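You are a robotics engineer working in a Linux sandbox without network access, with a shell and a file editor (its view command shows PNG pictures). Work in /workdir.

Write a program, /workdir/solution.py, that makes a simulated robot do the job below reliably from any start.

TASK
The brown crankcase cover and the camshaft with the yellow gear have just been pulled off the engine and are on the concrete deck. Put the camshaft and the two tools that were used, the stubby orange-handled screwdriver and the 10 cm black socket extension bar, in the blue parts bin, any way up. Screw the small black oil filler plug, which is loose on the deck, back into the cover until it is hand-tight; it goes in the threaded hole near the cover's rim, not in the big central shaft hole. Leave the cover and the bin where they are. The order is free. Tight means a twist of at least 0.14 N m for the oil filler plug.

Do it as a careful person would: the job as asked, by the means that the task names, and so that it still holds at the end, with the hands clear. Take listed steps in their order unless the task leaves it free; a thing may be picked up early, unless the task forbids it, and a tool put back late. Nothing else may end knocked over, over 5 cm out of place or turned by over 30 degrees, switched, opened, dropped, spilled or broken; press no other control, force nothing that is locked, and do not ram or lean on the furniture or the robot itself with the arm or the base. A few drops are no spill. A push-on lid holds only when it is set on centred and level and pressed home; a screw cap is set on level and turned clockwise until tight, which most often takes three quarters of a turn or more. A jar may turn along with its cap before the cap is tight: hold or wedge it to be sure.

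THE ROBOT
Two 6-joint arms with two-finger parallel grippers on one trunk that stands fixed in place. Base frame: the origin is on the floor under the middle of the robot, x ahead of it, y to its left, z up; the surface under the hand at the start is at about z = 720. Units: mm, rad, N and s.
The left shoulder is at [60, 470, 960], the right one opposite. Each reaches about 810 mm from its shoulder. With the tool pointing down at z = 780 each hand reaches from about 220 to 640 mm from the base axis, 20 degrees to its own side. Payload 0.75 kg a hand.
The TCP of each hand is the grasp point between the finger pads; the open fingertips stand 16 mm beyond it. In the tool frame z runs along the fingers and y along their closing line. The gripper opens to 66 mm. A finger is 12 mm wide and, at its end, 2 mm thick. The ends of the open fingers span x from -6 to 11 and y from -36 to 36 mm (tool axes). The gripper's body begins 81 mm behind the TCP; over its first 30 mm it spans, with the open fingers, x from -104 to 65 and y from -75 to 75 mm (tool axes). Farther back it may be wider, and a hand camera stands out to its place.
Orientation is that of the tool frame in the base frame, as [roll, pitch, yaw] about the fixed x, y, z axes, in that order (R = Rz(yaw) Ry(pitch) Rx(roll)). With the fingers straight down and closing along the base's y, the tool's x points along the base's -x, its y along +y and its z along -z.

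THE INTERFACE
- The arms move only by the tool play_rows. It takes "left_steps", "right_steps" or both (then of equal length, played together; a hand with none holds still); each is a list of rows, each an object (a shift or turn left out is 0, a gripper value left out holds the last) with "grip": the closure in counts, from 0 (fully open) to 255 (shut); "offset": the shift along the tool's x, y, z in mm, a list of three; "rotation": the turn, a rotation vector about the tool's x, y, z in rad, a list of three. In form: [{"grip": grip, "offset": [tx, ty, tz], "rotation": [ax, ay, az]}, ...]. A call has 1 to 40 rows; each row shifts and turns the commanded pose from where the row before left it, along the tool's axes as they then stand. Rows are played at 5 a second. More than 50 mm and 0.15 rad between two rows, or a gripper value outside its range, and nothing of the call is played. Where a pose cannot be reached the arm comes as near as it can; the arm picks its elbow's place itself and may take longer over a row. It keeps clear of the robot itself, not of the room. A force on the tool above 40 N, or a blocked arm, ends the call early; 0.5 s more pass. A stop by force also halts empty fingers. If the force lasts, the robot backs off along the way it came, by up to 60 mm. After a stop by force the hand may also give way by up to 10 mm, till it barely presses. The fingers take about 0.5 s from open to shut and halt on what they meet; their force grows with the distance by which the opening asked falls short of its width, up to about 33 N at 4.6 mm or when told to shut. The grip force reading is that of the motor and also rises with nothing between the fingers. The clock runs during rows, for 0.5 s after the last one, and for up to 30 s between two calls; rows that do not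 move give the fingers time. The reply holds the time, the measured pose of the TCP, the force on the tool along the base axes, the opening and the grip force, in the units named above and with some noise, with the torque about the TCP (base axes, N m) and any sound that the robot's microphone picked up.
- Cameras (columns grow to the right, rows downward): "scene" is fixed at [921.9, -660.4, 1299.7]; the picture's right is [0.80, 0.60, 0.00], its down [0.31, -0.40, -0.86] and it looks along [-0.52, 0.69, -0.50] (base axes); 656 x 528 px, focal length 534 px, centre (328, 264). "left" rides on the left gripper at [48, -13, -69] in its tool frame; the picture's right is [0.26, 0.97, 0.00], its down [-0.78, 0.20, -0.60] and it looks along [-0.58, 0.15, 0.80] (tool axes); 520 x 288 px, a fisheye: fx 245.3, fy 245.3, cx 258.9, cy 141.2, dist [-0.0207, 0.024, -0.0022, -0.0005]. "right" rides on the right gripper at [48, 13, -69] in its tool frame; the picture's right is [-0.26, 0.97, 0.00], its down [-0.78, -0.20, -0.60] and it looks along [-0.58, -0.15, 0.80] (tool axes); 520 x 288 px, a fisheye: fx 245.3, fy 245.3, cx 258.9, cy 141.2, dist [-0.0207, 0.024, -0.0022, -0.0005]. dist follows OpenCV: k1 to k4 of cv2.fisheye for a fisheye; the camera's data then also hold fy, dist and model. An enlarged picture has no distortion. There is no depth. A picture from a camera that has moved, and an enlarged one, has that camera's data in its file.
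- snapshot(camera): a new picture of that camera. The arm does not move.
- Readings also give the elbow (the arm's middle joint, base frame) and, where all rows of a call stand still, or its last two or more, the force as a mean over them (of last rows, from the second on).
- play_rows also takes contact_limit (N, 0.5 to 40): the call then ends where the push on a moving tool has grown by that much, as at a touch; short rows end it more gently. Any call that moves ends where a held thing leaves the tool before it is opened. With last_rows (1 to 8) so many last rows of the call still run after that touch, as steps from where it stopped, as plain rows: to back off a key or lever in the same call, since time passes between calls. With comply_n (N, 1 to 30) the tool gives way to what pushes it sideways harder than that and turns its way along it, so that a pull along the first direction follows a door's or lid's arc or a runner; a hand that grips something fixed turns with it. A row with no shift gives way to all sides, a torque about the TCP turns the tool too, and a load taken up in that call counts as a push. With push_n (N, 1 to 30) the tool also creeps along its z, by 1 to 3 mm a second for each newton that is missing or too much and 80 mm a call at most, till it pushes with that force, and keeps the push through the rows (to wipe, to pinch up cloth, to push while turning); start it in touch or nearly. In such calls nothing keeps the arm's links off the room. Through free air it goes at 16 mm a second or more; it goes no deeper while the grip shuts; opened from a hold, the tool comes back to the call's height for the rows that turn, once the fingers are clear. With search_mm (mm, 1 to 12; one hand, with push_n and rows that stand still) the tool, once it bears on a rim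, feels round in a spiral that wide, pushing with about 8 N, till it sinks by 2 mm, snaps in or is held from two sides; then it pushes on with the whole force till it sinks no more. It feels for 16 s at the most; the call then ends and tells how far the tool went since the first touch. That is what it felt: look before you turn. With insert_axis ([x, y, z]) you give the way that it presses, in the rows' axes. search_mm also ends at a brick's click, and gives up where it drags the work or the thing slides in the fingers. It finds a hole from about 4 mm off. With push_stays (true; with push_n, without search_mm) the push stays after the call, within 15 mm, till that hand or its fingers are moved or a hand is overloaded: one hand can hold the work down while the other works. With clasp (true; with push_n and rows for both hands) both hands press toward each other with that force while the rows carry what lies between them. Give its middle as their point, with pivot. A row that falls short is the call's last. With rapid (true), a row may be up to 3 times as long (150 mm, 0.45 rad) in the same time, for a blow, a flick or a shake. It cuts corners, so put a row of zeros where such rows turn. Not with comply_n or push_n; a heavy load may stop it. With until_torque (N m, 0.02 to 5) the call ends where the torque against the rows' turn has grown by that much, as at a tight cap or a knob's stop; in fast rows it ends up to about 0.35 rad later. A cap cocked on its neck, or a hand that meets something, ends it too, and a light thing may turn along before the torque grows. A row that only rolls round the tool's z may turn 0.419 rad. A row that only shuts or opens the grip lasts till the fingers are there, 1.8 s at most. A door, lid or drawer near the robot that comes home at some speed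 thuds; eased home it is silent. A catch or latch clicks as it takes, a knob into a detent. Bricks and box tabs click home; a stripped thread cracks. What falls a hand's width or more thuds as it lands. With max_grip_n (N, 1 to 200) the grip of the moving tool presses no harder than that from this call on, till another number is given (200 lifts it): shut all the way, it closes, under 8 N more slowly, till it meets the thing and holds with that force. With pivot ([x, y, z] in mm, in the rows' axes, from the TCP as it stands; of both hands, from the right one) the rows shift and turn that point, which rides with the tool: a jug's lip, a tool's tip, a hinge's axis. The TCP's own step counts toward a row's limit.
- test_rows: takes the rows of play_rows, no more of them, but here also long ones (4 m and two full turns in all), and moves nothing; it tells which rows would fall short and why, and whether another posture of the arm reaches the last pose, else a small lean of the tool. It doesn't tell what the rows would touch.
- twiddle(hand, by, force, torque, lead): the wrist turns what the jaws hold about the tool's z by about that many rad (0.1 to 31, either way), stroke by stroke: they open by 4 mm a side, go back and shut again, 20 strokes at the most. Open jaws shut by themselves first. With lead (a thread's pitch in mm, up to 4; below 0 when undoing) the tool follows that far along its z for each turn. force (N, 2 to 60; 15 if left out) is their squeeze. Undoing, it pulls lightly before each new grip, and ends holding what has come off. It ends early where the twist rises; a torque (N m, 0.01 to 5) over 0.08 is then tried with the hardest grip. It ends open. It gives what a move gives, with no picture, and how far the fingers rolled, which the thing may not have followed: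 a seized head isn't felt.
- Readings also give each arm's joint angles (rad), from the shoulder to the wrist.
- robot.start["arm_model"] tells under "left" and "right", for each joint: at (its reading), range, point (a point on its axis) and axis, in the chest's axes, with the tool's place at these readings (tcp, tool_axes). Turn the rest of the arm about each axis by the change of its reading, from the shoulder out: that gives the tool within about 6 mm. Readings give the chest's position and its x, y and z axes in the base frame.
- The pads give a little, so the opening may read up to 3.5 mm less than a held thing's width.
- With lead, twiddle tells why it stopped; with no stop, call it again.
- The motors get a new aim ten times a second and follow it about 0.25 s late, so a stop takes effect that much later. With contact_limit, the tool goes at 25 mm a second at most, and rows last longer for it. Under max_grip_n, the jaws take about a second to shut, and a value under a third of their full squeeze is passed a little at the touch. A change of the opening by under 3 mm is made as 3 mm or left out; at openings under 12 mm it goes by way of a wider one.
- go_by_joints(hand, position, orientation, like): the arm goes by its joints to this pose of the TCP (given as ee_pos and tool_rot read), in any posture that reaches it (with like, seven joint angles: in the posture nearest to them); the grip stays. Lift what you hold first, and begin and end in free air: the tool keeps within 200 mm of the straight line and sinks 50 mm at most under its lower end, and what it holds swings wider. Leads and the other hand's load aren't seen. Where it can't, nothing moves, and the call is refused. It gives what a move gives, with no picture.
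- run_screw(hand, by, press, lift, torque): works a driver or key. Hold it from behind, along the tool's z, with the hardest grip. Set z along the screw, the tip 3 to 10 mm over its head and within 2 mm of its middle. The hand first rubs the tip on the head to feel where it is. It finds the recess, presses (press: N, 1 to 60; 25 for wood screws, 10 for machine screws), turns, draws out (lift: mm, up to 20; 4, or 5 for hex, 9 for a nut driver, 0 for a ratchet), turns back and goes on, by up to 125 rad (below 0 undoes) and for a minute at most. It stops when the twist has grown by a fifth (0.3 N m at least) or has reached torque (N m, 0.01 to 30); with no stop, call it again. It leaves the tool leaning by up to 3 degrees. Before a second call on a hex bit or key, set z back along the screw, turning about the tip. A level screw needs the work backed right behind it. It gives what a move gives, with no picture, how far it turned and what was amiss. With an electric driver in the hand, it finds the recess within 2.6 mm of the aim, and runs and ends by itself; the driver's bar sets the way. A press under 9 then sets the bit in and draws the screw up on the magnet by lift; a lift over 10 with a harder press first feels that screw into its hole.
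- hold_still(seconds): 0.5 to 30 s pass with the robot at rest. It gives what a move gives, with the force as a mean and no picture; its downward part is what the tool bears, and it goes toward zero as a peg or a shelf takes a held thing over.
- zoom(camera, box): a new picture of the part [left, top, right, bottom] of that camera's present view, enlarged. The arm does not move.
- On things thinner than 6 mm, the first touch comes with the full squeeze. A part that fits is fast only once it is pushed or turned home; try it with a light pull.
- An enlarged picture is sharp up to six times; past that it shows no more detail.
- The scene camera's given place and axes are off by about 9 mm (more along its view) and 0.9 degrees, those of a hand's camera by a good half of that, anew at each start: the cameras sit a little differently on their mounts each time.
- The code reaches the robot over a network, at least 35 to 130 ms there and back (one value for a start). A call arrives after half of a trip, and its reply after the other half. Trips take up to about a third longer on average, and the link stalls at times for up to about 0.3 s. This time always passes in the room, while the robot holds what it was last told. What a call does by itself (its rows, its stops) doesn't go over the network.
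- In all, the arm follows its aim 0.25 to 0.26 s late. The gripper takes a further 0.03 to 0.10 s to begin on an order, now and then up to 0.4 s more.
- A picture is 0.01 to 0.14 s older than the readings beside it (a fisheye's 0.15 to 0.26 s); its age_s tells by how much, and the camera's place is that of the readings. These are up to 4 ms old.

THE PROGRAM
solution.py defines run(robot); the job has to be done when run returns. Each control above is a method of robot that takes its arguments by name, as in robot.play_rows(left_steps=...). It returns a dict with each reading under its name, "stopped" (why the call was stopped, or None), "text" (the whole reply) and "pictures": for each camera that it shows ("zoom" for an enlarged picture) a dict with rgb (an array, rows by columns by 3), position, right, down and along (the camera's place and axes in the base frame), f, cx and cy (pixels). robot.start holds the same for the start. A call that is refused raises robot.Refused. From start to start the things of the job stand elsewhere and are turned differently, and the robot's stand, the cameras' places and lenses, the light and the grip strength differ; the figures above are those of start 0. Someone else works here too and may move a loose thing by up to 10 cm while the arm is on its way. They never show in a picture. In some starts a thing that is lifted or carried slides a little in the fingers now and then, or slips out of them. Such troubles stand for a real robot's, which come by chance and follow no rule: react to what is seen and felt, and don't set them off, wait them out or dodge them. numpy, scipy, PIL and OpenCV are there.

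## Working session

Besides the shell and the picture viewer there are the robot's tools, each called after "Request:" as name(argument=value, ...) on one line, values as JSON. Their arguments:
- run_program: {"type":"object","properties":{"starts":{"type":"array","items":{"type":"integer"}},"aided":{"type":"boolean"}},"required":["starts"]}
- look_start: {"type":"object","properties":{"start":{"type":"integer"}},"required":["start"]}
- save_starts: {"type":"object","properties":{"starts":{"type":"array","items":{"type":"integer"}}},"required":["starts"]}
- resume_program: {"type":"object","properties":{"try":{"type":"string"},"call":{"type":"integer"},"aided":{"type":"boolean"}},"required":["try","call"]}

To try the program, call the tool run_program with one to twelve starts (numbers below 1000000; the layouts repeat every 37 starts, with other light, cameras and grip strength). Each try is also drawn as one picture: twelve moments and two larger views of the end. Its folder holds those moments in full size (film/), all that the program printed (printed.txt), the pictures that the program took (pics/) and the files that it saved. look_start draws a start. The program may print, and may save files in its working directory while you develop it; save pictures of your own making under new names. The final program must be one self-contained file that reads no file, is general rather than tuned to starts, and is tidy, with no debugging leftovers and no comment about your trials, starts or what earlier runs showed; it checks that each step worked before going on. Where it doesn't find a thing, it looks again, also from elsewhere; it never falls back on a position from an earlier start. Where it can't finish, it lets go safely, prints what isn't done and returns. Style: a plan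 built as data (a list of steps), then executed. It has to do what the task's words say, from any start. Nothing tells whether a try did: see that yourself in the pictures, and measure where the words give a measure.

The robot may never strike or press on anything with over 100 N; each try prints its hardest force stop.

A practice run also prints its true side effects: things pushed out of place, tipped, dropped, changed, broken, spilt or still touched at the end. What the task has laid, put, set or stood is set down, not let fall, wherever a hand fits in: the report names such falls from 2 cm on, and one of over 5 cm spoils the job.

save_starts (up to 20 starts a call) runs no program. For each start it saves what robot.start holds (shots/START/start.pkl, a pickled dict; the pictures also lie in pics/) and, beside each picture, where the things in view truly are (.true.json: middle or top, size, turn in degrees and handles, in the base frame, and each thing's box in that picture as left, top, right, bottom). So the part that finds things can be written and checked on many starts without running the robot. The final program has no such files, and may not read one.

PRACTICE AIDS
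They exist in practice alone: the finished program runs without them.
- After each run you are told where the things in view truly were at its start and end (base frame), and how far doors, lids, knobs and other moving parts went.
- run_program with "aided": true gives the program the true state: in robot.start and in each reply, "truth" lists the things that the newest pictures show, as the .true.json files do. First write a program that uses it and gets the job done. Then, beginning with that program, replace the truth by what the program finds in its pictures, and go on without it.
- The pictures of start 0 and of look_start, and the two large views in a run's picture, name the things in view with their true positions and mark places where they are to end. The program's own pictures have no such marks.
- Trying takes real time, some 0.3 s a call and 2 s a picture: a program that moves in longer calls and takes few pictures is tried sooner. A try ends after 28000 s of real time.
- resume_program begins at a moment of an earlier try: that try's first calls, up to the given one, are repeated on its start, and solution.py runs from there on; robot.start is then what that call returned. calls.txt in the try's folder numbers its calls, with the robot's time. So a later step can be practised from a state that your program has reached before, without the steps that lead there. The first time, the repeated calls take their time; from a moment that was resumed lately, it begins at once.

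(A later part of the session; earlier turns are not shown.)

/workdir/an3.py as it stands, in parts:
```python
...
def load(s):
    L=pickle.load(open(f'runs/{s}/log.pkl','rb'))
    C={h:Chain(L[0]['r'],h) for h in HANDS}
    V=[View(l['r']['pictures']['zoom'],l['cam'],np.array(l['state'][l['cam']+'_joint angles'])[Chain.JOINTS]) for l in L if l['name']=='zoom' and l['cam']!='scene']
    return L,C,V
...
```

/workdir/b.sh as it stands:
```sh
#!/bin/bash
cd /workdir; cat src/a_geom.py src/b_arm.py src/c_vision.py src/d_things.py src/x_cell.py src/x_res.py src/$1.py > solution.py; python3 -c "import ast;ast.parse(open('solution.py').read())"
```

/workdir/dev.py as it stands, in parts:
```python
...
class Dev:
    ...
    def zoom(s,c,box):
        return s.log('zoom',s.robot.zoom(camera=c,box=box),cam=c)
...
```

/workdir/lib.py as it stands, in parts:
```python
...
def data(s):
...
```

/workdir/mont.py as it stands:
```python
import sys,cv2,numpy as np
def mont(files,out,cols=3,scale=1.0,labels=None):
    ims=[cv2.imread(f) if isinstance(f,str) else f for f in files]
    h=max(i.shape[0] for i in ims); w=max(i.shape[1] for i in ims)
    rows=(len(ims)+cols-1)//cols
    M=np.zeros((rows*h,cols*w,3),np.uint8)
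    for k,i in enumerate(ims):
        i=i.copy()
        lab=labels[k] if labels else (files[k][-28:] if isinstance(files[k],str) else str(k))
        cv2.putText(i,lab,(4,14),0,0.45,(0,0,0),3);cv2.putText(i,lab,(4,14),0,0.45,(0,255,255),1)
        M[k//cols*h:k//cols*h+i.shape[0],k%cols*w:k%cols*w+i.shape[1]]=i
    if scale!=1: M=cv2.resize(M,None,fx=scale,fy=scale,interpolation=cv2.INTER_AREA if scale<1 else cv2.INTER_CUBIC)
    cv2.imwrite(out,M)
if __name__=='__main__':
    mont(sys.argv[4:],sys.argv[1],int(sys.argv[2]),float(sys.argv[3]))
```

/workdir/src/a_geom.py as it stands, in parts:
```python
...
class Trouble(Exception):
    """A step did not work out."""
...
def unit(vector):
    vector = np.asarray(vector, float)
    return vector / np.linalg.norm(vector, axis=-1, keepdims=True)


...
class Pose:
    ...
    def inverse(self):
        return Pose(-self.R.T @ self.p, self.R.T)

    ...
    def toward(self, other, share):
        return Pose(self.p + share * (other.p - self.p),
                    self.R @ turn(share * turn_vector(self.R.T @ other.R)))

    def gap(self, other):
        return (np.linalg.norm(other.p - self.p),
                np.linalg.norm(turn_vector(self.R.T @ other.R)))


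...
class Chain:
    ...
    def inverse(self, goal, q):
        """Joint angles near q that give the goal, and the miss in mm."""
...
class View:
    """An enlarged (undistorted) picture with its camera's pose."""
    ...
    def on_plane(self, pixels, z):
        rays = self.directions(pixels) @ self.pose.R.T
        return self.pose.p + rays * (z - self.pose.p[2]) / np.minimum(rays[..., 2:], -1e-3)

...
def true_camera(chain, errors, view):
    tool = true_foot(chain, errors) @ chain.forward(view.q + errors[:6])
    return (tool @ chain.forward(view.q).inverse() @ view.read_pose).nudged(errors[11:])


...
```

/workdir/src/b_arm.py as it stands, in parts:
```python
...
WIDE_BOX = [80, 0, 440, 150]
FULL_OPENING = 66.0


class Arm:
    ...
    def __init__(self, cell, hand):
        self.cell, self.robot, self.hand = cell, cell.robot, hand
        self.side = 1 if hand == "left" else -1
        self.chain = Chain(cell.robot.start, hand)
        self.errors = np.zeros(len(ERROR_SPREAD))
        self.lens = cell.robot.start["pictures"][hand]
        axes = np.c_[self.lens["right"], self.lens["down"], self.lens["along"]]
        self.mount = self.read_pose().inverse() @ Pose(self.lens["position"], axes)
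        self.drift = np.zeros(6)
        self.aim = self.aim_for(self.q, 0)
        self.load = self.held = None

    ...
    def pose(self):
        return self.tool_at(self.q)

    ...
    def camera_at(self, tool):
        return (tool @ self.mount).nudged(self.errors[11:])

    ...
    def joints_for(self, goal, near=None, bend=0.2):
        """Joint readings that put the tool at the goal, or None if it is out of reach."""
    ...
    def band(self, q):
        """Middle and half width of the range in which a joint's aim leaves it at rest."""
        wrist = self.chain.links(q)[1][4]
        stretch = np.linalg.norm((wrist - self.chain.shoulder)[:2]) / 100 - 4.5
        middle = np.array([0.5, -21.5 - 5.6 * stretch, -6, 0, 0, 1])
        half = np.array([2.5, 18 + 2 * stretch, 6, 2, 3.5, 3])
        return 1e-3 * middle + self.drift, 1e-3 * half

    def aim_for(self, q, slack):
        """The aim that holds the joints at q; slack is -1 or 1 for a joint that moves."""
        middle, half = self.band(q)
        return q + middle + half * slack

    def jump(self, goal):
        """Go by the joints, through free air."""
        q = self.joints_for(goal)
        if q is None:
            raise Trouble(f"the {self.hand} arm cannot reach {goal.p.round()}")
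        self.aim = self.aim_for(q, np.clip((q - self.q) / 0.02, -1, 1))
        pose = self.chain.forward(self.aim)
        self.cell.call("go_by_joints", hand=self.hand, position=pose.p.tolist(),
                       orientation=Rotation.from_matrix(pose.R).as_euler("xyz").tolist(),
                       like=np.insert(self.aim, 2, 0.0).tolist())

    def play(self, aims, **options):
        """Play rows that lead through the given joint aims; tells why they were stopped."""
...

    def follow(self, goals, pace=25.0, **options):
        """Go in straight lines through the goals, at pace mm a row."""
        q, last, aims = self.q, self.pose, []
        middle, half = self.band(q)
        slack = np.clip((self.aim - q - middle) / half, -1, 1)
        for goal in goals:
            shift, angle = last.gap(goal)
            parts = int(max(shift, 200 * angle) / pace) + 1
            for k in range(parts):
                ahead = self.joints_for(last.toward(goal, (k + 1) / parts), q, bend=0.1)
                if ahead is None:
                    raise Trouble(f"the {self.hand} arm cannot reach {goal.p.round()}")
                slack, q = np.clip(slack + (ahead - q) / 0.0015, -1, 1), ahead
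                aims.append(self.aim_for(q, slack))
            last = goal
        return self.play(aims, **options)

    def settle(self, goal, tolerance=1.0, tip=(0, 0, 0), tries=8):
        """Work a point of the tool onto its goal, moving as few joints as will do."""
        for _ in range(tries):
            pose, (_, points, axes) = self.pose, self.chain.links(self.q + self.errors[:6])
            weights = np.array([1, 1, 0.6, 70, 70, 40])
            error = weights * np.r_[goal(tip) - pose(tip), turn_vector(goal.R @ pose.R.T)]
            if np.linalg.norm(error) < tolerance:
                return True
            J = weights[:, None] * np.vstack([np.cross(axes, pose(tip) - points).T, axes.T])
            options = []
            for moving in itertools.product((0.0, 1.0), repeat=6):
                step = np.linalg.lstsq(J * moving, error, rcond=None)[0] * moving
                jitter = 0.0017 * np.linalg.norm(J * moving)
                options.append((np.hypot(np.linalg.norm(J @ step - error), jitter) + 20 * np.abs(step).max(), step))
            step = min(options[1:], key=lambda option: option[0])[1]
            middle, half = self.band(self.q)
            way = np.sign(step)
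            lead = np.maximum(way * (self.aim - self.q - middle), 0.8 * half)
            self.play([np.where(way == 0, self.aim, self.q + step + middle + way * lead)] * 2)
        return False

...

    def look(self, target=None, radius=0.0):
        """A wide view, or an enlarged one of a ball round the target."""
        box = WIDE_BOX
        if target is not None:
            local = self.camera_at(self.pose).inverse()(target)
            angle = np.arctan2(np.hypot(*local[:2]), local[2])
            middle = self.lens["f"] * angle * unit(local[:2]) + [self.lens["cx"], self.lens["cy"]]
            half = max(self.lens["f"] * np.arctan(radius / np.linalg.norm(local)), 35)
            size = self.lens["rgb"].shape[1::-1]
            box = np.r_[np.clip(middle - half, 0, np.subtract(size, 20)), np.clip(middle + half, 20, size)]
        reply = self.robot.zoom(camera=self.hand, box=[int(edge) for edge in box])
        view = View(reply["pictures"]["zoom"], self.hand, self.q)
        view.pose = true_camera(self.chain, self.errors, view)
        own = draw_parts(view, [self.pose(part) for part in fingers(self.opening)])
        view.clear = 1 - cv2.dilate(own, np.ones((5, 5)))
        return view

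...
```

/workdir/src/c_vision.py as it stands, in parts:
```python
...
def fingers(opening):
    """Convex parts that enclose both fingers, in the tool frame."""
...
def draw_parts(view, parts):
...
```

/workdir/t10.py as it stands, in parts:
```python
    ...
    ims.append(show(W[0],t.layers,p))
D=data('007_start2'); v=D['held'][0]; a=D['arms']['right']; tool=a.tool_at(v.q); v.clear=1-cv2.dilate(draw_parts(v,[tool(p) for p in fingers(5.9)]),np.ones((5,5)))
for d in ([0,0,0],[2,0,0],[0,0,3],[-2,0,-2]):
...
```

```bash
cd /workdir && cat src/d_things.py src/e_space.py off.py
```

```text
# ---------------------------------------------------------------- things

BIN_FLOOR, BIN_RIM = 4.0, 125.0
BOSS_TOP = 56.0
THREAD_START, THREAD_END = BOSS_TOP - 8.3, BOSS_TOP - 11.8
FLANGE_TOP, TAB_TOP, TAB_THICKNESS = 16.7, 36.6, 5.8

# Where a thing is taken: the stretch of its axis, its width there, how far the closing line
# may be turned about the axis, and the height over the ground that the fingertips keep.
Hold = namedtuple("Hold", "stretch width spin tips")


class Thing:
    """A thing's looks (coloured convex parts), its body and the ways it rests and is held."""

    def __init__(self, name, layers, body, rests=((0, 0),), turns=24, trust=0.6, standing=None, lying=None):
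        self.name, self.layers, self.body, self.turns, self.trust = name, layers, body, turns, trust
        self.standing, self.lying = standing, lying
        self.corners = np.vstack(body)
        self.middle = (self.corners.min(0) + self.corners.max(0)) / 2
        self.radius = np.linalg.norm(self.corners - self.middle, axis=1).max()
        self.rests = [self.set_down(turn([0.0, tilt, 0.0]) @ yaw_turn(roll), np.zeros(3))
                      for tilt, roll in np.radians(rests)]
        self.pose = None

    def set_down(self, axes, spot):
        """The pose with these axes that has the middle over the spot and touches its height."""
        return Pose(spot - np.r_[axes[:2] @ self.middle, (self.corners @ axes[2]).min()], axes)

    @property
    def centre(self):
        return self.pose(self.middle)

    @property
    def upright(self):
        return self.pose.R[2, 2] > 0.9

    @property
    def hold(self):
        return self.standing if self.upright else self.lying


def bin_wall(xs, ys, top):
    flare = 1 + 0.04 * top / BIN_RIM
    return np.vstack([block(xs, ys, (0,)), block(xs, ys, (top,)) * (flare, flare, 1)])


def make_things():
    plug = [rod(8.9, 0, 11.8), rod(14.1, 11.8, FLANGE_TOP), block((-12.7, 12.7), (-2.7, 2.7), (FLANGE_TOP, 36.4))]
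    bar = [rod(4.8, -32.4, 23.5), rod(4.8, 23.5, 37.8, 8.2), rod(8.2, 37.8, 50)]
    handle, cap = rod(13.7, -25, 25), rod(13.7, -47, -25)
    gear, shaft = rod(43, 103.5, 112.5), rod(9.7, 21, 103.5)
    tub = [bin_wall((-71, 71), (-112, 112), 70), bin_wall((-71, 71), (108, 112), BIN_RIM)]
    tub += [bin_wall(xs, (-112, 112), BIN_RIM) for xs in ((-71, -66), (66, 71))]
    walls = [block((-78, 78), (-122, -109), (0, 71)), block((-78, 78), (98, 122), (0, BIN_RIM))]
    walls += [block((side * x, side * 80), ys, (0, BIN_RIM))
              for side in (1, -1) for x, ys in ((68, (-122, 122)), (56, (-122, -108)))]
    bolts = [(-43.5, -34.3), (90.5, -118), (198, -41.5), (55, 124), (-6.8, 56)]
    rim = np.array([(-54, -40), (90, -130), (158, -101), (210, -44), (178, 58), (53, 136), (-17, 62)])
    shell = np.vstack([np.c_[rim, np.full(len(rim), z)] for z in (0, 45)])
    things = [
        Thing("cover", [("bore", [disc(9, 54.6)]), ("dark", [disc(20, 51, 75)]),
                        ("bore", [disc(4.3, 30.6, x, y, 12) for x, y in bolts])],
              [shell, rod(14.5, 0, BOSS_TOP), rod(36, 0, 53) + (75, 0, 0)], turns=120, trust=0.55),
        Thing("bin", [("blue", tub)], walls, turns=48, trust=0.5),
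        Thing("camshaft", [("yellow", [gear, shaft])], [gear, shaft, rod(7, 0, 147)], [(0, 0), (71, 0)],
              trust=0.5, standing=Hold((133, 136), 14, 1.6, 122), lying=Hold((55, 75), 19.4, 0.3, 16)),
        Thing("screwdriver", [("orange", [handle]), ("dark", [cap])], [handle, cap, rod(3, 25, 60)],
              [(90, 0)], lying=Hold((-37, 15), 27.4, 0.6, 2.5)),
        Thing("bar", [("dark", bar)], bar + [rod(4, -48, -32.4)], [(87.5, 0)], turns=48,
              lying=Hold((-24, 14), 9.6, 0.25, 1.0)),
        Thing("plug", [("dark", plug)], plug, [(0, 0), (66, 0), (66, 90), (96, 0), (118, 90)], trust=0.7,
              standing=Hold((28, 29), TAB_THICKNESS, 0.0, FLANGE_TOP + 3), lying=Hold((14, 15), 28.2, 0.2, 2.5))]
    return {thing.name: thing for thing in things}


# ---------------------------------------------------------------- finding things

CELL = 2.0
CONTRAST = {"blue": 0.6, "yellow": 0.6, "orange": 0.6, "dark": 0.8, "bore": 0.5}
ON_DECK = [30, 30, 0.7, 0.005, 0.005, 0.4]


def evidence(views, colour, grid):
    """The median, over the views that see each point of the grid, of its colour."""
    stack = []
    for view in views:
        steep = unit(view.pose.p - grid)[..., 2] > 0.5
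        seen = steep & (view.sample(view.clear, grid, cv2.INTER_NEAREST) > 0)
        stack.append(np.where(seen, view.sample(tint(view, colour), grid), np.inf))
    stack = np.sort(stack, 0)
    count = np.isfinite(stack).sum(0, keepdims=True)
    middle = sum(np.take_along_axis(stack, np.maximum(k, 0), 0)[0] for k in ((count - 1) // 2, count // 2))
    return np.where(count[0] > 0, middle / 2, 0).astype(np.float32)


def contrast_kernel(parts, pose):
    """Weights that take the mean over the parts' footprint less the mean round it."""
    half = int(max(np.abs(pose(part)[:, :2]).max() for part in parts) / CELL) + 8
    inside = np.zeros((2 * half + 1,) * 2, np.uint8)
    for part in parts:
        corners = cv2.convexHull((16 * (pose(part)[:, :2] / CELL + half)).round().astype(np.int32))
        cv2.fillConvexPoly(inside, corners, 1, shift=4)
    away = cv2.distanceTransform(1 - inside, cv2.DIST_L2, 3)
    around = (away > 1) & (away < 5)
    return (inside / inside.sum() - around / around.sum()).astype(np.float32)


def candidates(views, thing, rest, low, high, taken, count):
    """Likely poses of the thing in this rest within the region, away from the taken bodies."""
    border = int(thing.radius / CELL) + 6
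    low, high = low - border * CELL, high + border * CELL
    grids = [plane_grid(low, high, CELL, DECK + rest(parts[0])[:, 2].mean()) for _, parts in thing.layers]
    maps = [evidence(views, colour, grid) / CONTRAST[colour] for (colour, _), grid in zip(thing.layers, grids)]
    poses = [Pose([0, 0, 0], yaw_turn(2 * np.pi * k / thing.turns)) @ rest for k in range(thing.turns)]
    scores = []
    for pose in poses:
        each = [cv2.filter2D(image, -1, contrast_kernel(parts, pose)) for image, (_, parts) in zip(maps, thing.layers)]
        scores.append(np.min(each, 0) + 0.3 * np.mean(each, 0))
    best, which = np.pad(np.max(scores, 0)[border:-border, border:-border], border), np.argmax(scores, 0)
    for body in taken:
        cv2.fillConvexPoly(best, cv2.convexHull(((body[:, :2] - low) / CELL).round().astype(np.int32)), 0)
    for _ in range(count):
        row, column = np.unravel_index(np.argmax(best), best.shape)
        if best[row, column] > 0.15:
            yield poses[which[row, column]].shifted([*grids[0][row, column, :2], DECK])
            cv2.circle(best, (int(column), int(row)), 15, 0, -1)


def best_views(views, point, count=6):
    """The views that show a point largest and from above."""
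    def worth(view):
        pixel, ray = view.project(point), view.pose.p - point
        shown = np.all((pixel > 10) & (pixel < len(view.rgb) - 10)) and view.clear[int(pixel[1]), int(pixel[0])]
        return shown * view.f * ray[2] / (ray @ ray)
    return [view for view in sorted(views, key=worth, reverse=True)[:count] if worth(view) > 0]


def search(views, thing, low, high, taken=(), count=4):
    """The pose of the thing that fits the views best, and the share of its outline found."""
    fits = [(None, 0.0)]
    for rest in thing.rests:
        for pose in candidates(views, thing, rest, np.array(low), np.array(high), taken, count):
            centre = pose(thing.middle)
            for flip in (0.0, np.pi):
                fits.append(fit_outline(best_views(views, centre), thing.layers, pose.turned([0, 0, flip], centre),
                                        ON_DECK, 4 + thing.radius / 14))
    return max(fits, key=lambda fit: fit[1])


# ---------------------------------------------------------------- room to move

FINGER_END = 16.0
PAD_MIDDLE = 2.5
WRIST_BEHIND = 200.0
LEAST_ROOM, GOOD_ROOM, AMPLE_ROOM = 4.5, 8.0, 20.0
NOTHING = np.zeros((0, 3))
BIN_AREA = (45.0, 90.0)
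HAND_BODY = [block((-21, 21), (-76, 76), (-72, -101)), block((20, 65), (-26, 26), (-70, -96)),
             np.array([(x, y, z) for x, z in ((-104, -95), (-113, -118), (-76, -138), (-68, -112)) for y in (-26, 26)]),
             block((-72, 20), (-24, 24), (-120, -136)), block((-36, 22), (-24, 24), (-100, -135)),
             rod(38, -130, -235)]

# Where a thing is to be set down: the spot, the half sizes of the area round it (in the spot's
# axes), the best place in it, whether it must stand, and the outline that it must stay within.
Site = namedtuple("Site", "spot half best upright outline", defaults=(False, None))
Move = namedtuple("Move", "cost arm grasp place")


def skin(parts, step=10.0):
    """Points spread over the surfaces of convex parts."""
    points = []
    for part in parts:
        for corners in part[ConvexHull(part).simplices]:
            n = int(np.linalg.norm(corners - np.roll(corners, 1, 0), axis=1).max() / step) + 1
            points.append(np.array([(i, j, n - i - j) for i in range(n + 1) for j in range(n + 1 - i)]) @ corners / n)
    points = np.vstack([part for part in parts if len(part) < 20] + points)
    return points[np.unique((points / step).round(), axis=0, return_index=True)[1]]


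@functools.cache
def hand_skin(opening):
    return np.vstack([skin(fingers(opening), 8.0), skin(HAND_BODY)])


class Space:
    """The deck and the bodies on it, each taken as a column that reaches down to the deck."""

    def __init__(self, parts):
        self.columns = [(np.unique(ConvexHull(part[:, :2]).equations.round(3), axis=0), part.min(0), part.max(0))
                        for part in parts]

    def margins(self, points, limit):
        """For each column near the points, how far they are beside it and above it."""
        low, high = points.min(0) - limit, points.max(0) + limit
        for sides, first, last in self.columns:
            if (first[:2] < high[:2]).all() and (last > low).all():
                yield (sides[:, :2] @ points[:, :2].T + sides[:, 2:]).max(0), points[:, 2] - last[2]

    def gaps(self, points, limit=AMPLE_ROOM):
        gaps = np.full(len(points), limit)
        for beside, above in self.margins(points, limit):
            gaps = np.minimum(gaps, np.maximum(beside, above))
        return gaps

    def hand_gaps(self, tool, opening, load=NOTHING):
        """Gaps round the hand and its load (points in the tool frame), which may go near the deck."""
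        own = hand_skin(round(opening))
        points = tool(np.vstack([own, load]))
        height = points[:, 2] - DECK + AMPLE_ROOM
        height[:len(own)] -= AMPLE_ROOM * (own[:, 2] < -15)
        return np.minimum(self.gaps(points), height)

    def lift_needed(self, points):
        """How far the points have to be raised to be well clear of every column."""
        return max([0.0] + [np.max(GOOD_ROOM - above - 9 * np.maximum(beside - GOOD_ROOM, 0))
                            for beside, above in self.margins(points, AMPLE_ROOM)])


def crowding(gaps):
    """A smooth cost of narrow gaps."""
    return (5 * np.log1p(np.sum(np.exp((5 - gaps) / 2) - np.exp((5 - AMPLE_ROOM) / 2)))
            + 0.5 * np.maximum(6 - gaps, 0).sum())


def strain(arm, tool, rise=0.0):
    """Cost of a pose and the way up from it: it grows steeply near the ends of the arm's reach."""
    wrist = tool.p - WRIST_BEHIND * tool.R[:, 2] - arm.shoulder
    reach = max(np.linalg.norm(wrist), np.linalg.norm(wrist + rise * UP))
    roll = abs(wrap(heading(tool.R[:, 1]) - np.pi / 2 - heading(wrist)))
    return (0.002 * max(reach - 550, 0) ** 2 + 0.3 * max(reach - 590, 0) ** 1.5 + 0.1 * max(230 - reach, 0)
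            + 12 * (1 + tool.R[2, 2]) + 100 * max(roll - 2.7, 0) ** 2)


def optimise(cost, ranges, rounds):
    """Good points within the ranges, the cheapest first, by evolving a crowd of them."""
    low, high = np.transpose(ranges)
    random = np.random.default_rng(0)
    crowd = sorted(((cost(x), tuple(x)) for x in random.uniform(low, high, (20 * rounds, len(low)))))
    for size, spread in ((24, 0.15), (10, 0.06), (4, 0.03)):
        for k, (value, x) in enumerate(crowd[:size]):
            step, stride = spread, np.zeros(len(low))
            for _ in range(24 * rounds // size):
                change = step * (high - low) * random.normal(size=len(low)) * (random.random(len(low)) < 0.5)
                ahead = np.clip(x + change + stride * random.normal(1, 1), low, high)
                trial = cost(ahead)
                if trial < value:
                    value, x, stride, step = trial, tuple(ahead), 0.5 * (stride + ahead - x), step * 1.3
                else:
                    stride, step = 0.8 * stride, step * 0.95
            crowd[k] = value, x
        crowd.sort()
    return [np.array(x) for _, x in crowd[:24]]


def grasp_pose(thing, station, spin, lean, flip):
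    """Tool pose that closes across the thing's axis at a station, leaning about the closing line."""
    axis = thing.pose.R[:, 2]
    across = unit(thing.pose.R[:, 1] * (1, 1, 0) if thing.upright else cross(UP, axis))
    y = np.sign(flip) * turn(spin * axis) @ across
    z = turn(lean * np.sign(flip) * y) @ unit(y[2] * y - UP)
    axes = np.c_[cross(y, z), y, z]
    point, ground = thing.pose([0, 0, station]), thing.pose(thing.corners)[:, 2].min()
    slant = 5.5 * abs(axes[2, 0]) + (thing.hold.width / 2 + 5) * abs(y[2])
    beyond = min((point[2] - ground - thing.hold.tips - slant) / -z[2], FINGER_END)
    return Pose(point - axes @ (PAD_MIDDLE, 0, FINGER_END - beyond), axes), beyond


def landing_pose(thing, held, site, x, y, yaw, lean, lean_to):
    """Pose of the held thing as it touches the site."""
    if site.upright or thing.upright:
        axes = thing.pose.R
        sideways = cross(axes[:, 2], UP)
        tilt = np.arctan2(np.linalg.norm(sideways), axes[2, 2])
        axes = yaw_turn(yaw) @ turn(tilt * unit(sideways + 1e-12)) @ axes
    else:
        axes = pointing_down(site.spot.p, yaw, lean, lean_to).R @ held.R
    return thing.set_down(axes, site.spot([x, y, 0]))


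def plan_move(arm, thing, site, others):
    """The best way for the arm to take the thing (unless it holds it) to the site, or None."""
    space = Space(others)
    at_grasp = Space(others + [thing.pose(part) for part in thing.body if np.ptp(part[:, 0]) > FULL_OPENING])
    hold, surface = thing.hold, skin(thing.body) if any(site.half) else NOTHING
    rise = BIN_RIM + 15 if site.half == BIN_AREA else 30.0
    stands = site.upright or thing.upright

    def move(values):
        grasp, beyond = (thing.pose @ arm.held.inverse(), 9.0) if arm.load else grasp_pose(thing, *values[5:])
        held = grasp.inverse() @ thing.pose
        landing = landing_pose(thing, held, site, *values[:5])
        place, drop, sink = landing @ held.inverse(), 0.0, 0.0
        if stands:
            gaps = space.hand_gaps(place, hold.width + 12, held(surface))
        else:
            drop = space.lift_needed(np.vstack([place(hand_skin(round(hold.width + 12))), landing(surface)]))
            sink = drop + max(landing(thing.middle)[2] - site.spot.p[2] - thing.rests[-1](thing.middle)[2], 0)
            place, gaps = place.shifted(drop * UP), np.array([AMPLE_ROOM])
        cost = strain(arm, place, rise) + 0.0003 * np.sum((values[:2] - site.best) ** 2)
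        cost += 0.1 * (sink + drop) + 0.3 * max(sink - 15, 0) + 0.6 * max(drop - 10, 0)
        if site.outline is not None:
            cost += max(0, (site.outline @ [*landing(thing.middle)[:2], 1]).max())
            cost -= 0.15 * space.gaps(landing(surface), 80.0).min()
        if not arm.load:
            gaps = np.r_[gaps, at_grasp.hand_gaps(grasp, hold.width + 18)]
            cost += strain(arm, grasp, 30.0) + 12 * grasp.R[2, 1] ** 2 + 2 * max(4 - beyond, 0)
            cost += 0.002 * (values[5] - np.mean(hold.stretch)) ** 2
        return Move(cost + crowding(gaps), arm, grasp, place), gaps.min() >= LEAST_ROOM and sink < 46

    out = arm.bearing(site.spot.p)
    ranges = [(-site.half[0], site.half[0]), (-site.half[1], site.half[1]),
              (out - 3.3, out + 3.3), (-0.2, 0.9), (out - 1, out + 1)]
    if not arm.load:
        ranges += [hold.stretch, (-hold.spin, hold.spin), (-0.9, 0.9), (-1, 1)]
    for values in optimise(lambda values: move(values)[0].cost, ranges, 30 if stands else 8 * len(ranges)):
        found, sound = move(values)
        poses = [found.place, found.place.shifted(rise * UP)]
        poses += [] if arm.load else [found.grasp, found.grasp.shifted(30 * UP)]
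        if sound and all(arm.joints_for(pose) is not None for pose in poses):
            return found
    return None
exec(open('lib.py').read())
import json
def layout(s):
    st=pickle.load(open(f'shots/{s}/start.pkl','rb')); Tr={}
    for c in ['scene','left','right']:
        for t in json.load(open(f'shots/{s}/pics/000_{c}.true.json'))['things']:
            if 'centre' in t: Tr[t['name']]=t
    class R: start=st
    class C: robot=R; state=st
    A={h:Arm(C,h) for h in HANDS}; T=make_things()
    F=lambda n:Pose([*Tr[n]['centre'][:2],720],yaw_turn(np.radians(Tr[n]['yaw'])))
    T['cover'].pose=F('crankcase cover')@Pose([-75.5,-38.4,0],yaw_turn(np.radians(32.2))); T['bin'].pose=F('parts bin'); T['camshaft'].pose=F('camshaft')
    T['screwdriver'].pose=F('stubby screwdriver')@T['screwdriver'].rests[0]; T['bar'].pose=F('extension bar')@Pose([0,0,0],yaw_turn(np.radians(-141.3)))@T['bar'].rests[0]
    T['plug'].pose=F('oil filler plug') if 'oil filler plug' in Tr else Pose([*(T['cover'].centre[:2]*(1,0)+(0,T['cover'].centre[1]-175)),720])
    return A,T
lean=lambda P:np.degrees(np.arccos(min(1,-P.R[2,2])))
def one(s):
    A,T=layout(s); o=f'{s:2d}'; t0=time.time()
    for n in('bar','screwdriver','camshaft','plug'):
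        t=T[n]; others=[x.pose(p) for x in T.values() if x is not t for p in x.body]
        site=Site(T['cover'].pose.shifted(THREAD_START*UP),(0,0),(0,0),True) if n=='plug' else Site(T['bin'].pose.shifted(BIN_FLOOR*UP),BIN_AREA,(0,45) if n=='camshaft' else (0,-45))
        M=[m for m in(plan_move(a,t,site,others) for a in A.values() if max(np.linalg.norm((p-a.shoulder)[:2]) for p in(t.centre,site.spot.p))<790) if m]
        if not M: o+=f' | {n[:3]} NONE'+' '*27; continue
        m=min(M,key=lambda m:m.cost); w=t.hold.width; held=m.grasp.inverse()@t.pose; t.pose=m.place@held; b=T['bin'].pose.inverse()(t.centre)
        sp=Space(others); r=sp.hand_gaps(m.grasp,w+18).min(),sp.hand_gaps(m.place,w+12,held(skin(t.body)) if n!='plug' else ()).min()
        o+=f' | {n[:3]} {m.arm.hand[0]} {m.cost:3.0f} l{lean(m.grasp):2.0f}/{lean(m.place):2.0f} r{r[0]:2.0f}/{r[1]:2.0f}'+(f' ({b[0]:3.0f},{b[1]:3.0f},{t.pose(t.corners)[:,2].min()-724:2.0f},{t.centre[2]-724-t.rests[0](t.middle)[2]:2.0f})' if n!='plug' else '')
        if n in('bar','screwdriver'): ax=t.pose.R[:,2]; t.pose=t.set_down(yaw_turn(heading(ax))@t.rests[0].R,np.r_[t.centre[:2],724])
    return o+' %.0fs'%(time.time()-t0)
if __name__=='__main__':
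    from multiprocessing import Pool
    for o in Pool().imap(one,[int(a) for a in sys.argv[1:]] or range(37)): print(o,flush=True)
```

```bash
cd /workdir && export OMP_NUM_THREADS=1 OPENBLAS_NUM_THREADS=1 && sed -i "s/else ())/else NOTHING)/" off.py && time python3 off.py 0 1 8 10 14 15 17 18 22 23 24 28 30 34 35 36; cat lib.py src/x_cell.py src/x_res.py src/x_exp2.py src/x_exp4.py
```

```text
 0 | bar NONE                            | scr l  16 l24/44 r20/ 8 ( -1,-25, 0,32) | cam l   7 l37/37 r20/15 (-11, 40, 0, 0) | plu r   1 l 4/ 4 r20/11 13s
 1 | bar l   2 l11/18 r20/10 (  0,-22, 0,11) | scr l  12 l35/24 r11/ 8 ( -9,-34, 0,26) | cam l   2 l13/13 r20/17 (  4, 39, 0, 0) | plu r   1 l11/11 r20/11 18s
 8 | bar NONE                            | scr l  17 l21/38 r20/ 8 ( 11, 32,-0,33) | cam l  14 l46/46 r20/ 8 (-16,  6, 0, 0) | plu r   1 l 4/ 4 r20/11 13s
10 | bar l   5 l 7/19 r12/ 8 ( -0,-46, 0,15) | scr l   7 l32/27 r20/ 8 (  6,-26, 1,20) | cam l   8 l26/26 r20/15 (  7,-74, 0, 0) | plu r   5 l34/34 r20/11 19s
14 | bar l   8 l13/13 r20/ 8 (  4,-55, 0,20) | scr l   6 l11/28 r20/ 8 (  5,-25, 0,21) | cam l   4 l25/25 r20/15 ( 10, 36, 0, 0) | plu r  10 l47/47 r20/11 17s
15 | bar l   7 l 5/24 r20/ 8 ( -2, -7, 0,16) | scr l   8 l12/27 r20/ 8 (  5,  9, 0,22) | cam l   6 l28/28 r20/11 (  9, 45, 0, 0) | plu r   1 l15/15 r20/11 19s
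17 | bar r  24 l 9/40 r12/ 8 ( 16,-58,10,43) | scr NONE                            | cam r   9 l43/43 r20/14 (-11,  1, 0, 0) | plu r   1 l 8/ 8 r20/11 19s
18 | bar l  23 l23/39 r20/ 8 (  9,-31, 1,40) | scr l  15 l10/40 r20/ 8 (  0,-70, 0,28) | cam l   8 l40/40 r20/14 (-11, 31, 0, 0) | plu r   4 l31/31 r20/11 19s
22 | bar l  21 l25/26 r20/ 8 ( 18, 38, 0,35) | scr l  16 l24/37 r20/ 8 ( -4, 23, 0,34) | cam l  15 l47/47 r20/ 9 ( 16,-35, 0, 0) | plu r   5 l31/31 r16/11 19s
23 | bar l  24 l43/26 r18/ 8 ( 17, 28, 0,41) | scr l  28 l19/46 r15/ 8 ( -1, -4,20,40) | cam l   7 l35/35 r20/13 ( -9, 42, 0, 0) | plu r   6 l35/35 r17/11 20s
24 | bar l  20 l23/23 r20/ 8 (  3, 35, 2,36) | scr l  14 l28/33 r20/ 8 (  1,-22, 0,31) | cam l   8 l27/27 r20/ 9 (-16, 33, 0, 0) | plu r   3 l24/24 r20/11 18s
28 | bar l  19 l18/33 r20/ 8 ( -4,-64, 1,35) | scr l  13 l10/37 r20/ 8 ( -8, -8, 0,24) | cam l   8 l39/39 r20/15 (-10, 35, 0, 0) | plu r   5 l33/33 r20/11 18s
30 | bar l  10 l 9/22 r20/ 8 ( -1, -7, 0,24) | scr l   8 l 9/29 r20/ 8 ( -5,-36, 0,20) | cam l   5 l28/28 r20/15 (-10, 37, 0, 0) | plu r   1 l 4/ 4 r20/11 17s
34 | bar l   5 l 6/23 r14/ 8 (  2, -5, 0,16) | scr l   4 l14/19 r14/ 8 ( -2,-50, 0,16) | cam l   6 l34/34 r20/15 (-10, 26, 0, 0) | plu r   1 l 4/ 4 r20/11 19s
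35 | bar l   5 l13/ 6 r17/ 8 ( -2, -5, 5,14) | scr l   6 l15/13 r13/ 8 ( -5,-40, 0,23) | cam l   3 l23/23 r20/16 (  9, 32, 0, 0) | plu r   1 l12/12 r20/11 18s
36 | bar l  10 l11/19 r20/ 8 (  1,-29, 1,24) | scr l   8 l13/25 r20/ 8 ( -1,-15, 0,20) | cam l   6 l33/33 r20/15 ( 11, 33, 0, 0) | plu r   1 l 8/ 8 r20/11 17s
import pickle,sys,glob,time
for f in sorted(glob.glob('src/[a-w]_*.py')): exec(open(f).read())
from mont import mont
np.set_printoptions(precision=1,suppress=True,linewidth=170)
def unplain(d):
    v=View.__new__(View); v.rgb=d['rgb'];v.hand=d['hand'];v.q=d['q'];v.pose=Pose(d['p'],d['R']);v.f=d['f'];v.centre=d['centre'];v.read_pose=Pose(d['rp'],d['rR']); v.tints={}; v.clear=d.get('clear',np.ones(v.rgb.shape[:2],np.uint8)); return v
def data(s):
    D=pickle.load(open(f'runs/{s}/data.pkl','rb'))
    for k,v in D.items():
        if isinstance(v,list) and v and isinstance(v[0],dict) and 'rgb' in v[0]: D[k]=[unplain(x) for x in v]
    if 'start' in D:
        class R: start=D['start']
        class C: robot=R; state=R.start
        D['arms']={h:Arm(C,h) for h in HANDS}
        for h,a in D['arms'].items(): a.errors=D['errors'][h]
        for k,V in D.items():
            if isinstance(V,list) and V and isinstance(V[0],View):
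                for v in V:
                    if v.clear.all() and v.hand:
                        a=D['arms'][v.hand]; tool=v.pose@a.camera_at(Pose([0,0,0])).inverse()
                        v.clear=1-cv2.dilate(draw_parts(v,[tool(p) for p in fingers(66)]),np.ones((5,5)))
    return D
def show(v,layers,pose,im=None,col=(0,255,0)):
    if im is None:
        im=bgr(v).copy(); im[(v.clear==0)&(np.indices(v.clear.shape).sum(0)%6==0)]=(255,0,255)
    for c,parts in layers:
        P,n=outline(v,parts,pose,200)
        for u in v.project(pose(P)): cv2.circle(im,tuple(int(round(x)) for x in u),0,col,-1)
    return im
def bgr(v): return np.ascontiguousarray(v.rgb[...,::-1])
import pickle
LOG=[]
class Cell:
    def __init__(self, robot):
        self.robot, self.state = robot, robot.start
        self.arms = {h: Arm(self, h) for h in HANDS}
    def call(self, name, **arguments):
        self.state = getattr(self.robot, name)(**arguments)
        LOG.append((name,{k:v for k,v in self.state.items() if k not in('pictures','text')},{h:(a.aim.copy(),) for h,a in self.arms.items()}))
        if self.state['stopped']: print('STOPPED',name,self.state['stopped'])
        return self.state["stopped"]
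    def rest(self,t=0.5): self.call('hold_still',seconds=t)
SURVEY = [(330, 260, 1030, 0, 10, 180), (300, 420, 1000, 80, 8, 0), (430, 400, 970, 35, 14, 90),
          (540, 300, 1000, -10, 18, 0), (500, 190, 990, -60, 12, -90), (400, 190, 960, -110, 12, 120),
          (420, 200, 1010, -20, 15, 150), (320, 220, 980, -150, 10, -30), (350,380,1040,-70,10,-150)]
def survey(cell):
    views=[]
    for x,y,z,yaw,lean,to in SURVEY:
        for a in cell.arms.values():
            a.jump(pointing_down([x,a.side*y,z],a.side*np.radians(yaw),np.radians(lean),a.side*np.radians(to)))
        cell.rest()
        views+=[a.look() for a in cell.arms.values()]
    e,d=calibrate({h:a.chain for h,a in cell.arms.items()},views)
    np.set_printoptions(precision=1,suppress=True,linewidth=170)
    SC=np.array([1e3]*6+[1]*3+[1e3]*2+[1]*3+[1e3]*3)
    for h,a in cell.arms.items(): a.errors=e[h]
    for v in views: cell.arms[v.hand].mask_fingers(v)
    return views
def plain(v): return dict(clear=v.clear,rgb=v.rgb,hand=v.hand,q=v.q,p=v.pose.p,R=v.pose.R,f=v.f,centre=v.centre,rp=v.read_pose.p,rR=v.read_pose.R)
def st(a,tag):
    s=a.cell.state; h=a.hand
    print(tag,'tcp',a.pose.p.round(1),'yaw %.1f'%np.degrees(heading(a.pose.R[:,1])),'F',s[h+'_ft_force'],'M',s[h+'_moment'],'w',a.opening,'lag',(1e3*(a.aim-a.q)).round().astype(int))
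def resume(robot,run):
    D=pickle.load(open(f'/workdir/runs/{run}/data.pkl','rb')); now=robot.start
    class Rb: start=D['start']
    cell=Cell(Rb); cell.robot=robot; cell.state=now
    for h,a in cell.arms.items(): a.robot=robot; a.errors=D['errors'][h]; a.aim=D['log'][-1][2][h][0]
    np.set_printoptions(precision=1,suppress=True,linewidth=170)
    return cell,D
def tr(cell,*names):
    for t in cell.state.get('truth',[]):
        if t['name'] in names: print('    TRUE',{k:v for k,v in t.items() if k not in('size','box')})
def st(a,tag):
    s=a.cell.state; h=a.hand
    print(tag,'tcp',a.pose.p.round(1),'yaw %.0f'%np.degrees(heading(a.pose.R[:,1])),'F',s[h+'_ft_force'],'M',s[h+'_moment'],'w',a.opening,s[h+'_grasp_force'],'#',len(LOG))
def reachable(a,p,yaw):
    for lean in range(0,60,5):
        g=pointing_down(p,yaw,np.radians(lean),a.bearing(p))
        if a.joints_for(g) is not None: return g
def closeups(a,c,rad,z):
    V=[]; b=a.bearing(c)
    for dy in (-60,0,60):
        yaw=b+np.radians(dy); a.follow([reachable(a,np.r_[(c-25*level(yaw))[:2],z],yaw)]); a.cell.rest(); V.append(a.look(c,rad))
    return V
def run(robot):
    cell=Cell(robot); views=survey(cell); L,R=cell.arms['left'],cell.arms['right']
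    T=make_things(); taken=[]; out={'survey':[plain(v) for v in views],'errors':{h:a.errors for h,a in cell.arms.items()},'start':robot.start}
    for n,t in T.items():
        t.pose,sh=search(views,t,(120,-620),(900,680),taken); print(n,round(sh,2),t.centre); taken.append(t.pose(np.vstack(t.body)))
    cover,plug=T['cover'],T['plug']
    R.jump(pointing_down([450,-200,950]))
    V=closeups(R,cover.pose([0,0,55]),40,850); out['hole']=[plain(v) for v in V]
    cover.pose,sh=fit_outline(V,cover.layers[1:2],cover.pose,[5,5,1,1e-4,1e-4,1e-4],3); print('hole',cover.pose.p,sh)
    V=closeups(R,plug.centre,40,830); out['plug']=[plain(v) for v in V]
    plug.pose,sh=fit_outline(V,plug.layers,plug.pose,ON_DECK,3); print('plug',plug.pose.p,sh)
    b=R.bearing(plug.pose.p); yaw=b+wrap(heading(plug.pose.R[:,0])-b,np.pi)
    g=reachable(R,plug.pose([0,0,36]),yaw); print('lean',np.degrees(np.arccos(-g.R[2,2])))
    R.grip(24); R.follow([g.shifted([0,0,50]),g.shifted([0,0,22])]); n=len(LOG); print(R.settle(g.shifted([0,0,22])),len(LOG)-n,R.pose.gap(g.shifted([0,0,22])))
    R.follow([g],pace=8); st(R,'down'); n=len(LOG); print(R.settle(g),len(LOG)-n,R.pose.gap(g)); st(R,'settled')
    R.grip(0); st(R,'grip'); held=R.pose.inverse()@plug.pose; print('held',held.p,held.R.round(2))
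    R.follow([g.shifted([0,0,85])]); cell.rest(); v=R.look(R.pose(held(plug.middle)),35); out['held']=[plain(v)]
    p,sh=fit_outline([v],plug.layers,R.pose@held,[2,2,2,.05,.05,.05],3); held=R.pose.inverse()@p; print('held',held.p,held.R.round(3),sh)
    hole=cover.pose([0,0,56]); b=R.bearing(hole)
    want=Pose(hole,yaw_turn(heading(p.R[:,0])-heading(-R.pose.R[:,0])+b))@held.inverse()
    R.follow([want.shifted([0,0,25]),want.shifted([0,0,6])],pace=15); n=len(LOG); print(R.settle(want.shifted([0,0,4]),0.7,held.p),len(LOG)-n,(R.pose@held).p-hole)
    out['log']=LOG; out['held_pose']=(held.p,held.R); out['hole_p']=hole; out['aim']=R.aim; out['cover']=(cover.pose.p,cover.pose.R)
    pickle.dump(out,open('data.pkl','wb')); st(R,'above'); robot.hold_still(seconds=0.7)
    for z in (1,-2,-5,-8,-12,-16):
        R.follow([want.shifted([0,0,z])],pace=3); st(R,'z%d'%z); print('    ',(R.pose@held).p-hole)
    R.look(hole+[0,0,10],35)
    for k in range(3):
        cell.call('twiddle',hand='right',by=6.3,force=30,lead=1.5,torque=0.2); print(cell.state['text'][:300].split('time_s')[0]); st(R,'tw'); R.look(hole+[0,0,10],35)
    print(cell.state['text'])
def run(robot):
    cell=Cell(robot); R=cell.arms['right']; c=robot.start['pictures']['scene']; cam=np.array(c['position']); out=[]
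    S=View(c); p=np.array([430,-330,1020.]); d=unit(p+[0,0,60]-cam); r=unit(np.cross(d,UP)); dn=np.cross(d,r)
    for name,(x,z) in dict(x=(d,dn),y=(r,dn),nx=(-d,dn),z=(dn,-d)).items():
        g=Pose(p,np.c_[x,np.cross(z,x),z])
        if name=='z': g=Pose([520,-430,1080],g.R)
        try: cell.call('go_by_joints',hand='right',position=g.p.tolist(),orientation=Rotation.from_matrix(g.R).as_euler('xyz').tolist())
        except robot.Refused as e: print(name,e); continue
        for w in (66,14):
            R.grip(w); cell.rest(); u=S.project(R.pose([0,0,-90])); box=np.r_[u-[112,90],u+[112,90]]; box=np.clip(box,0,[656,528,656,528])
            v=View(robot.zoom(camera='scene',box=[int(b) for b in box])['pictures']['zoom']); out.append((name,w,plain(v),R.pose.p,R.pose.R))
    pickle.dump(out,open('data.pkl','wb'))
real	2m29.849s
user	4m17.862s
sys	0m24.079s
```

View /workdir/start0/pics/000_scene.png

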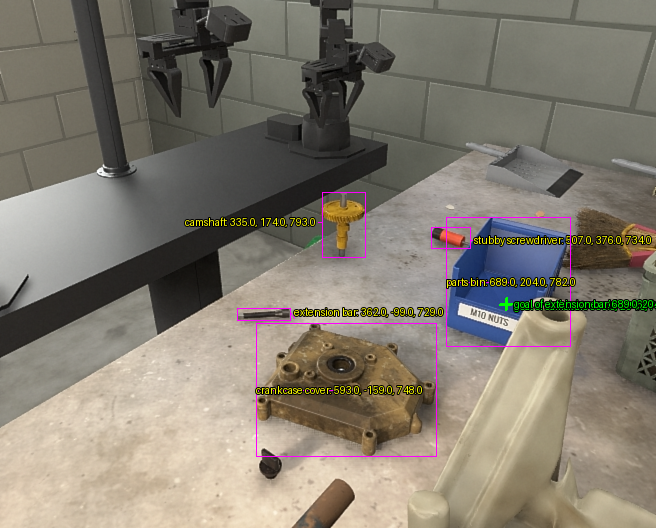

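```bash
cd /workdir && python3 - <<'EOF'
import re
s=open('src/b_arm.py').read()
s=s.replace('''FULL_OPENING = 66.0
''','''FULL_OPENING = 66.0
PLATE_FRONT, PLATE_HEIGHTS = 178.0, (880.0, 912.0)
''')
s=s.replace("self.drift = np.zeros(6)\n        self.aim = self.aim_for(self.q, 0)\n","self.drift, self.stickiness = np.zeros(6), np.ones(6)\n        self.aim = self.aim_for(self.q, 0)\n")
s=s.replace("return 1e-3 * middle + self.drift, 1e-3 * half","return 1e-3 * middle + self.drift, 1e-3 * half * self.stickiness")
s=s.replace('''    def jump(self, goal):''','''    def learn(self, slack):
        """Correct the band from how far the joints that have just moved trail their aim."""
        middle, half = self.band(self.q)
        surprise = np.where(np.abs(slack) == 1, np.clip(self.aim - self.q - middle - half * slack, -0.01, 0.01), 0)
        self.drift += 0.4 * surprise
        self.stickiness = np.clip(self.stickiness * (1 + 0.15 * slack * surprise / half), 0.4, 2.5)

    def jump(self, goal):''')
a=s.index("    def follow(self"); b=s.index("    def settle(self")
s=s[:a]+'''    def trace(self, path, free=True, **options):
        """Lead the joints along a path of joint angles; free tells that nothing is touched."""
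        q, aims = self.q, []
        middle, half = self.band(q)
        slack = np.clip((self.aim - q - middle) / half, -1, 1)
        for ahead in path:
            slack, q = np.clip(slack + (ahead - q) / 0.0015, -1, 1), ahead
            aims.append(self.aim_for(q, slack))
        stopped = self.play(aims + aims[-1:], **options)
        if free and not stopped:
            self.learn(slack * (np.abs(path[-1] - path[max(-len(path), -4)]) > 0.005))
        return stopped

    def line(self, goals, pace):
        """Joint angles along straight lines through the goals, pace mm apart."""
        path, last = [self.q], self.pose
        for goal in goals:
            shift, angle = last.gap(goal)
            parts = int(max(shift, 200 * angle) / pace) + 1
            for k in range(parts):
                path.append(self.joints_for(last.toward(goal, (k + 1) / parts), path[-1], bend=0.1))
                if path[-1] is None:
                    raise Trouble(f"the {self.hand} arm cannot reach {goal.p.round()}")
            last = goal
        return path[1:]

    def follow(self, goals, pace=20.0, free=True):
        stopped = self.trace(self.line(goals, pace), free)
        if stopped:
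            raise Trouble(f"the {self.hand} arm was stopped: {stopped}")

'''+s[b:]
a=s.index("    def look(self")
s=s[:a]+'''    def look(self, target=None, radius=0.0, at_load=False):
        """A wide view, or an enlarged one of a ball round the target."""
        box = WIDE_BOX
        if target is not None:
            local = self.camera_at(self.pose).inverse()(target)
            angle = np.arctan2(np.hypot(*local[:2]), local[2])
            middle = self.lens["f"] * angle * unit(local[:2]) + [self.lens["cx"], self.lens["cy"]]
            half = max(self.lens["f"] * np.arctan(radius / np.linalg.norm(local)), 35)
            size = self.lens["rgb"].shape[1::-1]
            box = np.r_[np.clip(middle - half, 0, np.subtract(size, 20)), np.clip(middle + half, 20, size)]
        reply = self.robot.zoom(camera=self.hand, box=[int(edge) for edge in box])
        view = View(reply["pictures"]["zoom"], self.hand, self.q)
        view.pose = true_camera(self.chain, self.errors, view)
        own = fingers(self.opening)
        if self.load and not at_load:
            own += [self.held(part) for part in self.load.body]
        hidden = draw_parts(view, [self.pose(part) for part in own]) | (view.rgb.max(2) == 0)
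        pixels = np.dstack(np.indices(hidden.shape)[::-1])
        for z in PLATE_HEIGHTS:
            hidden |= (view.pose.p[2] > z) & (view.on_plane(pixels, z)[..., 0] < PLATE_FRONT)
        view.clear = 1 - cv2.dilate(hidden, np.ones((5, 5)))
        return view
'''
open('src/b_arm.py','w').write(s)
EOF
python3 - <<'EOF'
exec(open('/workdir/lib.py').read().replace("glob.glob('src","glob.glob('/workdir/src").replace("from mont import mont",""))
import os; os.chdir('/workdir')
D=data('007_start2')
for k in ('survey','hole','held'):
    for v in D[k][:3]: print(k,v.f,(v.rgb.max(2)==0).mean(), v.rgb[0,0], v.rgb[-1,0], v.rgb[0,260], np.percentile(v.rgb.max(2),[0.5,2]))
EOF
cat runs/007_start2/calls.txt | head -8; ls runs/007_start2; python3 -c "
import json
print(json.load(open('/workdir/shots/0/pics/000_scene.true.json')))"
```

```text
survey 244.3 0.0 [212 202 191] [71 69 67] [154 151 150] [29. 34.]
survey 244.3 0.0 [148 149 146] [76 75 73] [206 207 209] [51. 72.]
survey 244.3 0.0 [209 205 208] [57 54 51] [203 192 179] [38. 50.]
hole 1009.5 0.0026442307692307694 [194 168 116] [254 255 244] [195 164 113] [ 2. 39.]
hole 999.3 0.0011427514792899409 [255 255 255] [251 250 237] [255 255 255] [ 4. 49.]
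hole 1009.5 0.001852810650887574 [184 172 156] [205 192 176] [177 164 139] [ 3. 54.]
held 709.2 0.0 [255 254 254] [62 61 60] [255 255 255] [32. 46.]
1 1.0 s go_by_joints
2 2.9 s go_by_joints
3 3.9 s hold_still
4 4.0 s zoom
5 4.1 s zoom
6 5.6 s go_by_joints
7 7.2 s go_by_joints
8 8.2 s hold_still
calls.txt
data.pkl
film
film.png
pics
printed.txt
solution.py
{'time_s': 0.0, 'things': [{'name': 'camshaft', 'centre': [335.0, 174.0, 793.0], 'size': [85.0, 85.0, 147.0], 'yaw': 13.0, 'tilt': 0, 'foot_top_z': [720.0, 867.0], 'box': [322, 192, 365, 257]}, {'name': 'parts bin', 'top': [689.0, 204.0, 724.0], 'size': [136.0, 221.0], 'yaw': 7.0}, {'name': 'stubby screwdriver', 'centre': [507.0, 376.0, 734.0], 'size': [107.0, 29.0, 29.0], 'yaw': -1.0, 'tilt': 1, 'foot_top_z': [719.0, 749.0], 'box': [431, 227, 470, 248]}, {'name': 'parts bin', 'centre': [689.0, 204.0, 782.0], 'size': [150.0, 235.0, 125.0], 'yaw': 7.0, 'tilt': 0, 'foot_top_z': [720.0, 845.0], 'handles': [[704.0, 90.0, 785.0]], 'box': [446, 217, 570, 346]}, {'name': 'extension bar', 'centre': [362.0, -99.0, 729.0], 'size': [82.0, 68.0, 18.0], 'yaw': -177.0, 'tilt': 0, 'foot_top_z': [720.0, 738.0], 'box': [237, 308, 290, 320]}, {'name': 'crankcase cover', 'centre': [593.0, -159.0, 748.0], 'size': [246.0, 205.0, 56.0], 'yaw': 15.0, 'tilt': 0, 'foot_top_z': [720.0, 776.0], 'box': [256, 323, 436, 456]}]}
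```

```bash
cd /workdir && python3 mont.py v/m.png 2 0.9 shots/17/pics/000_scene.png shots/14/pics/000_scene.png shots/8/pics/000_scene.png shots/29/pics/000_scene.png
```

```text
(no output)
```

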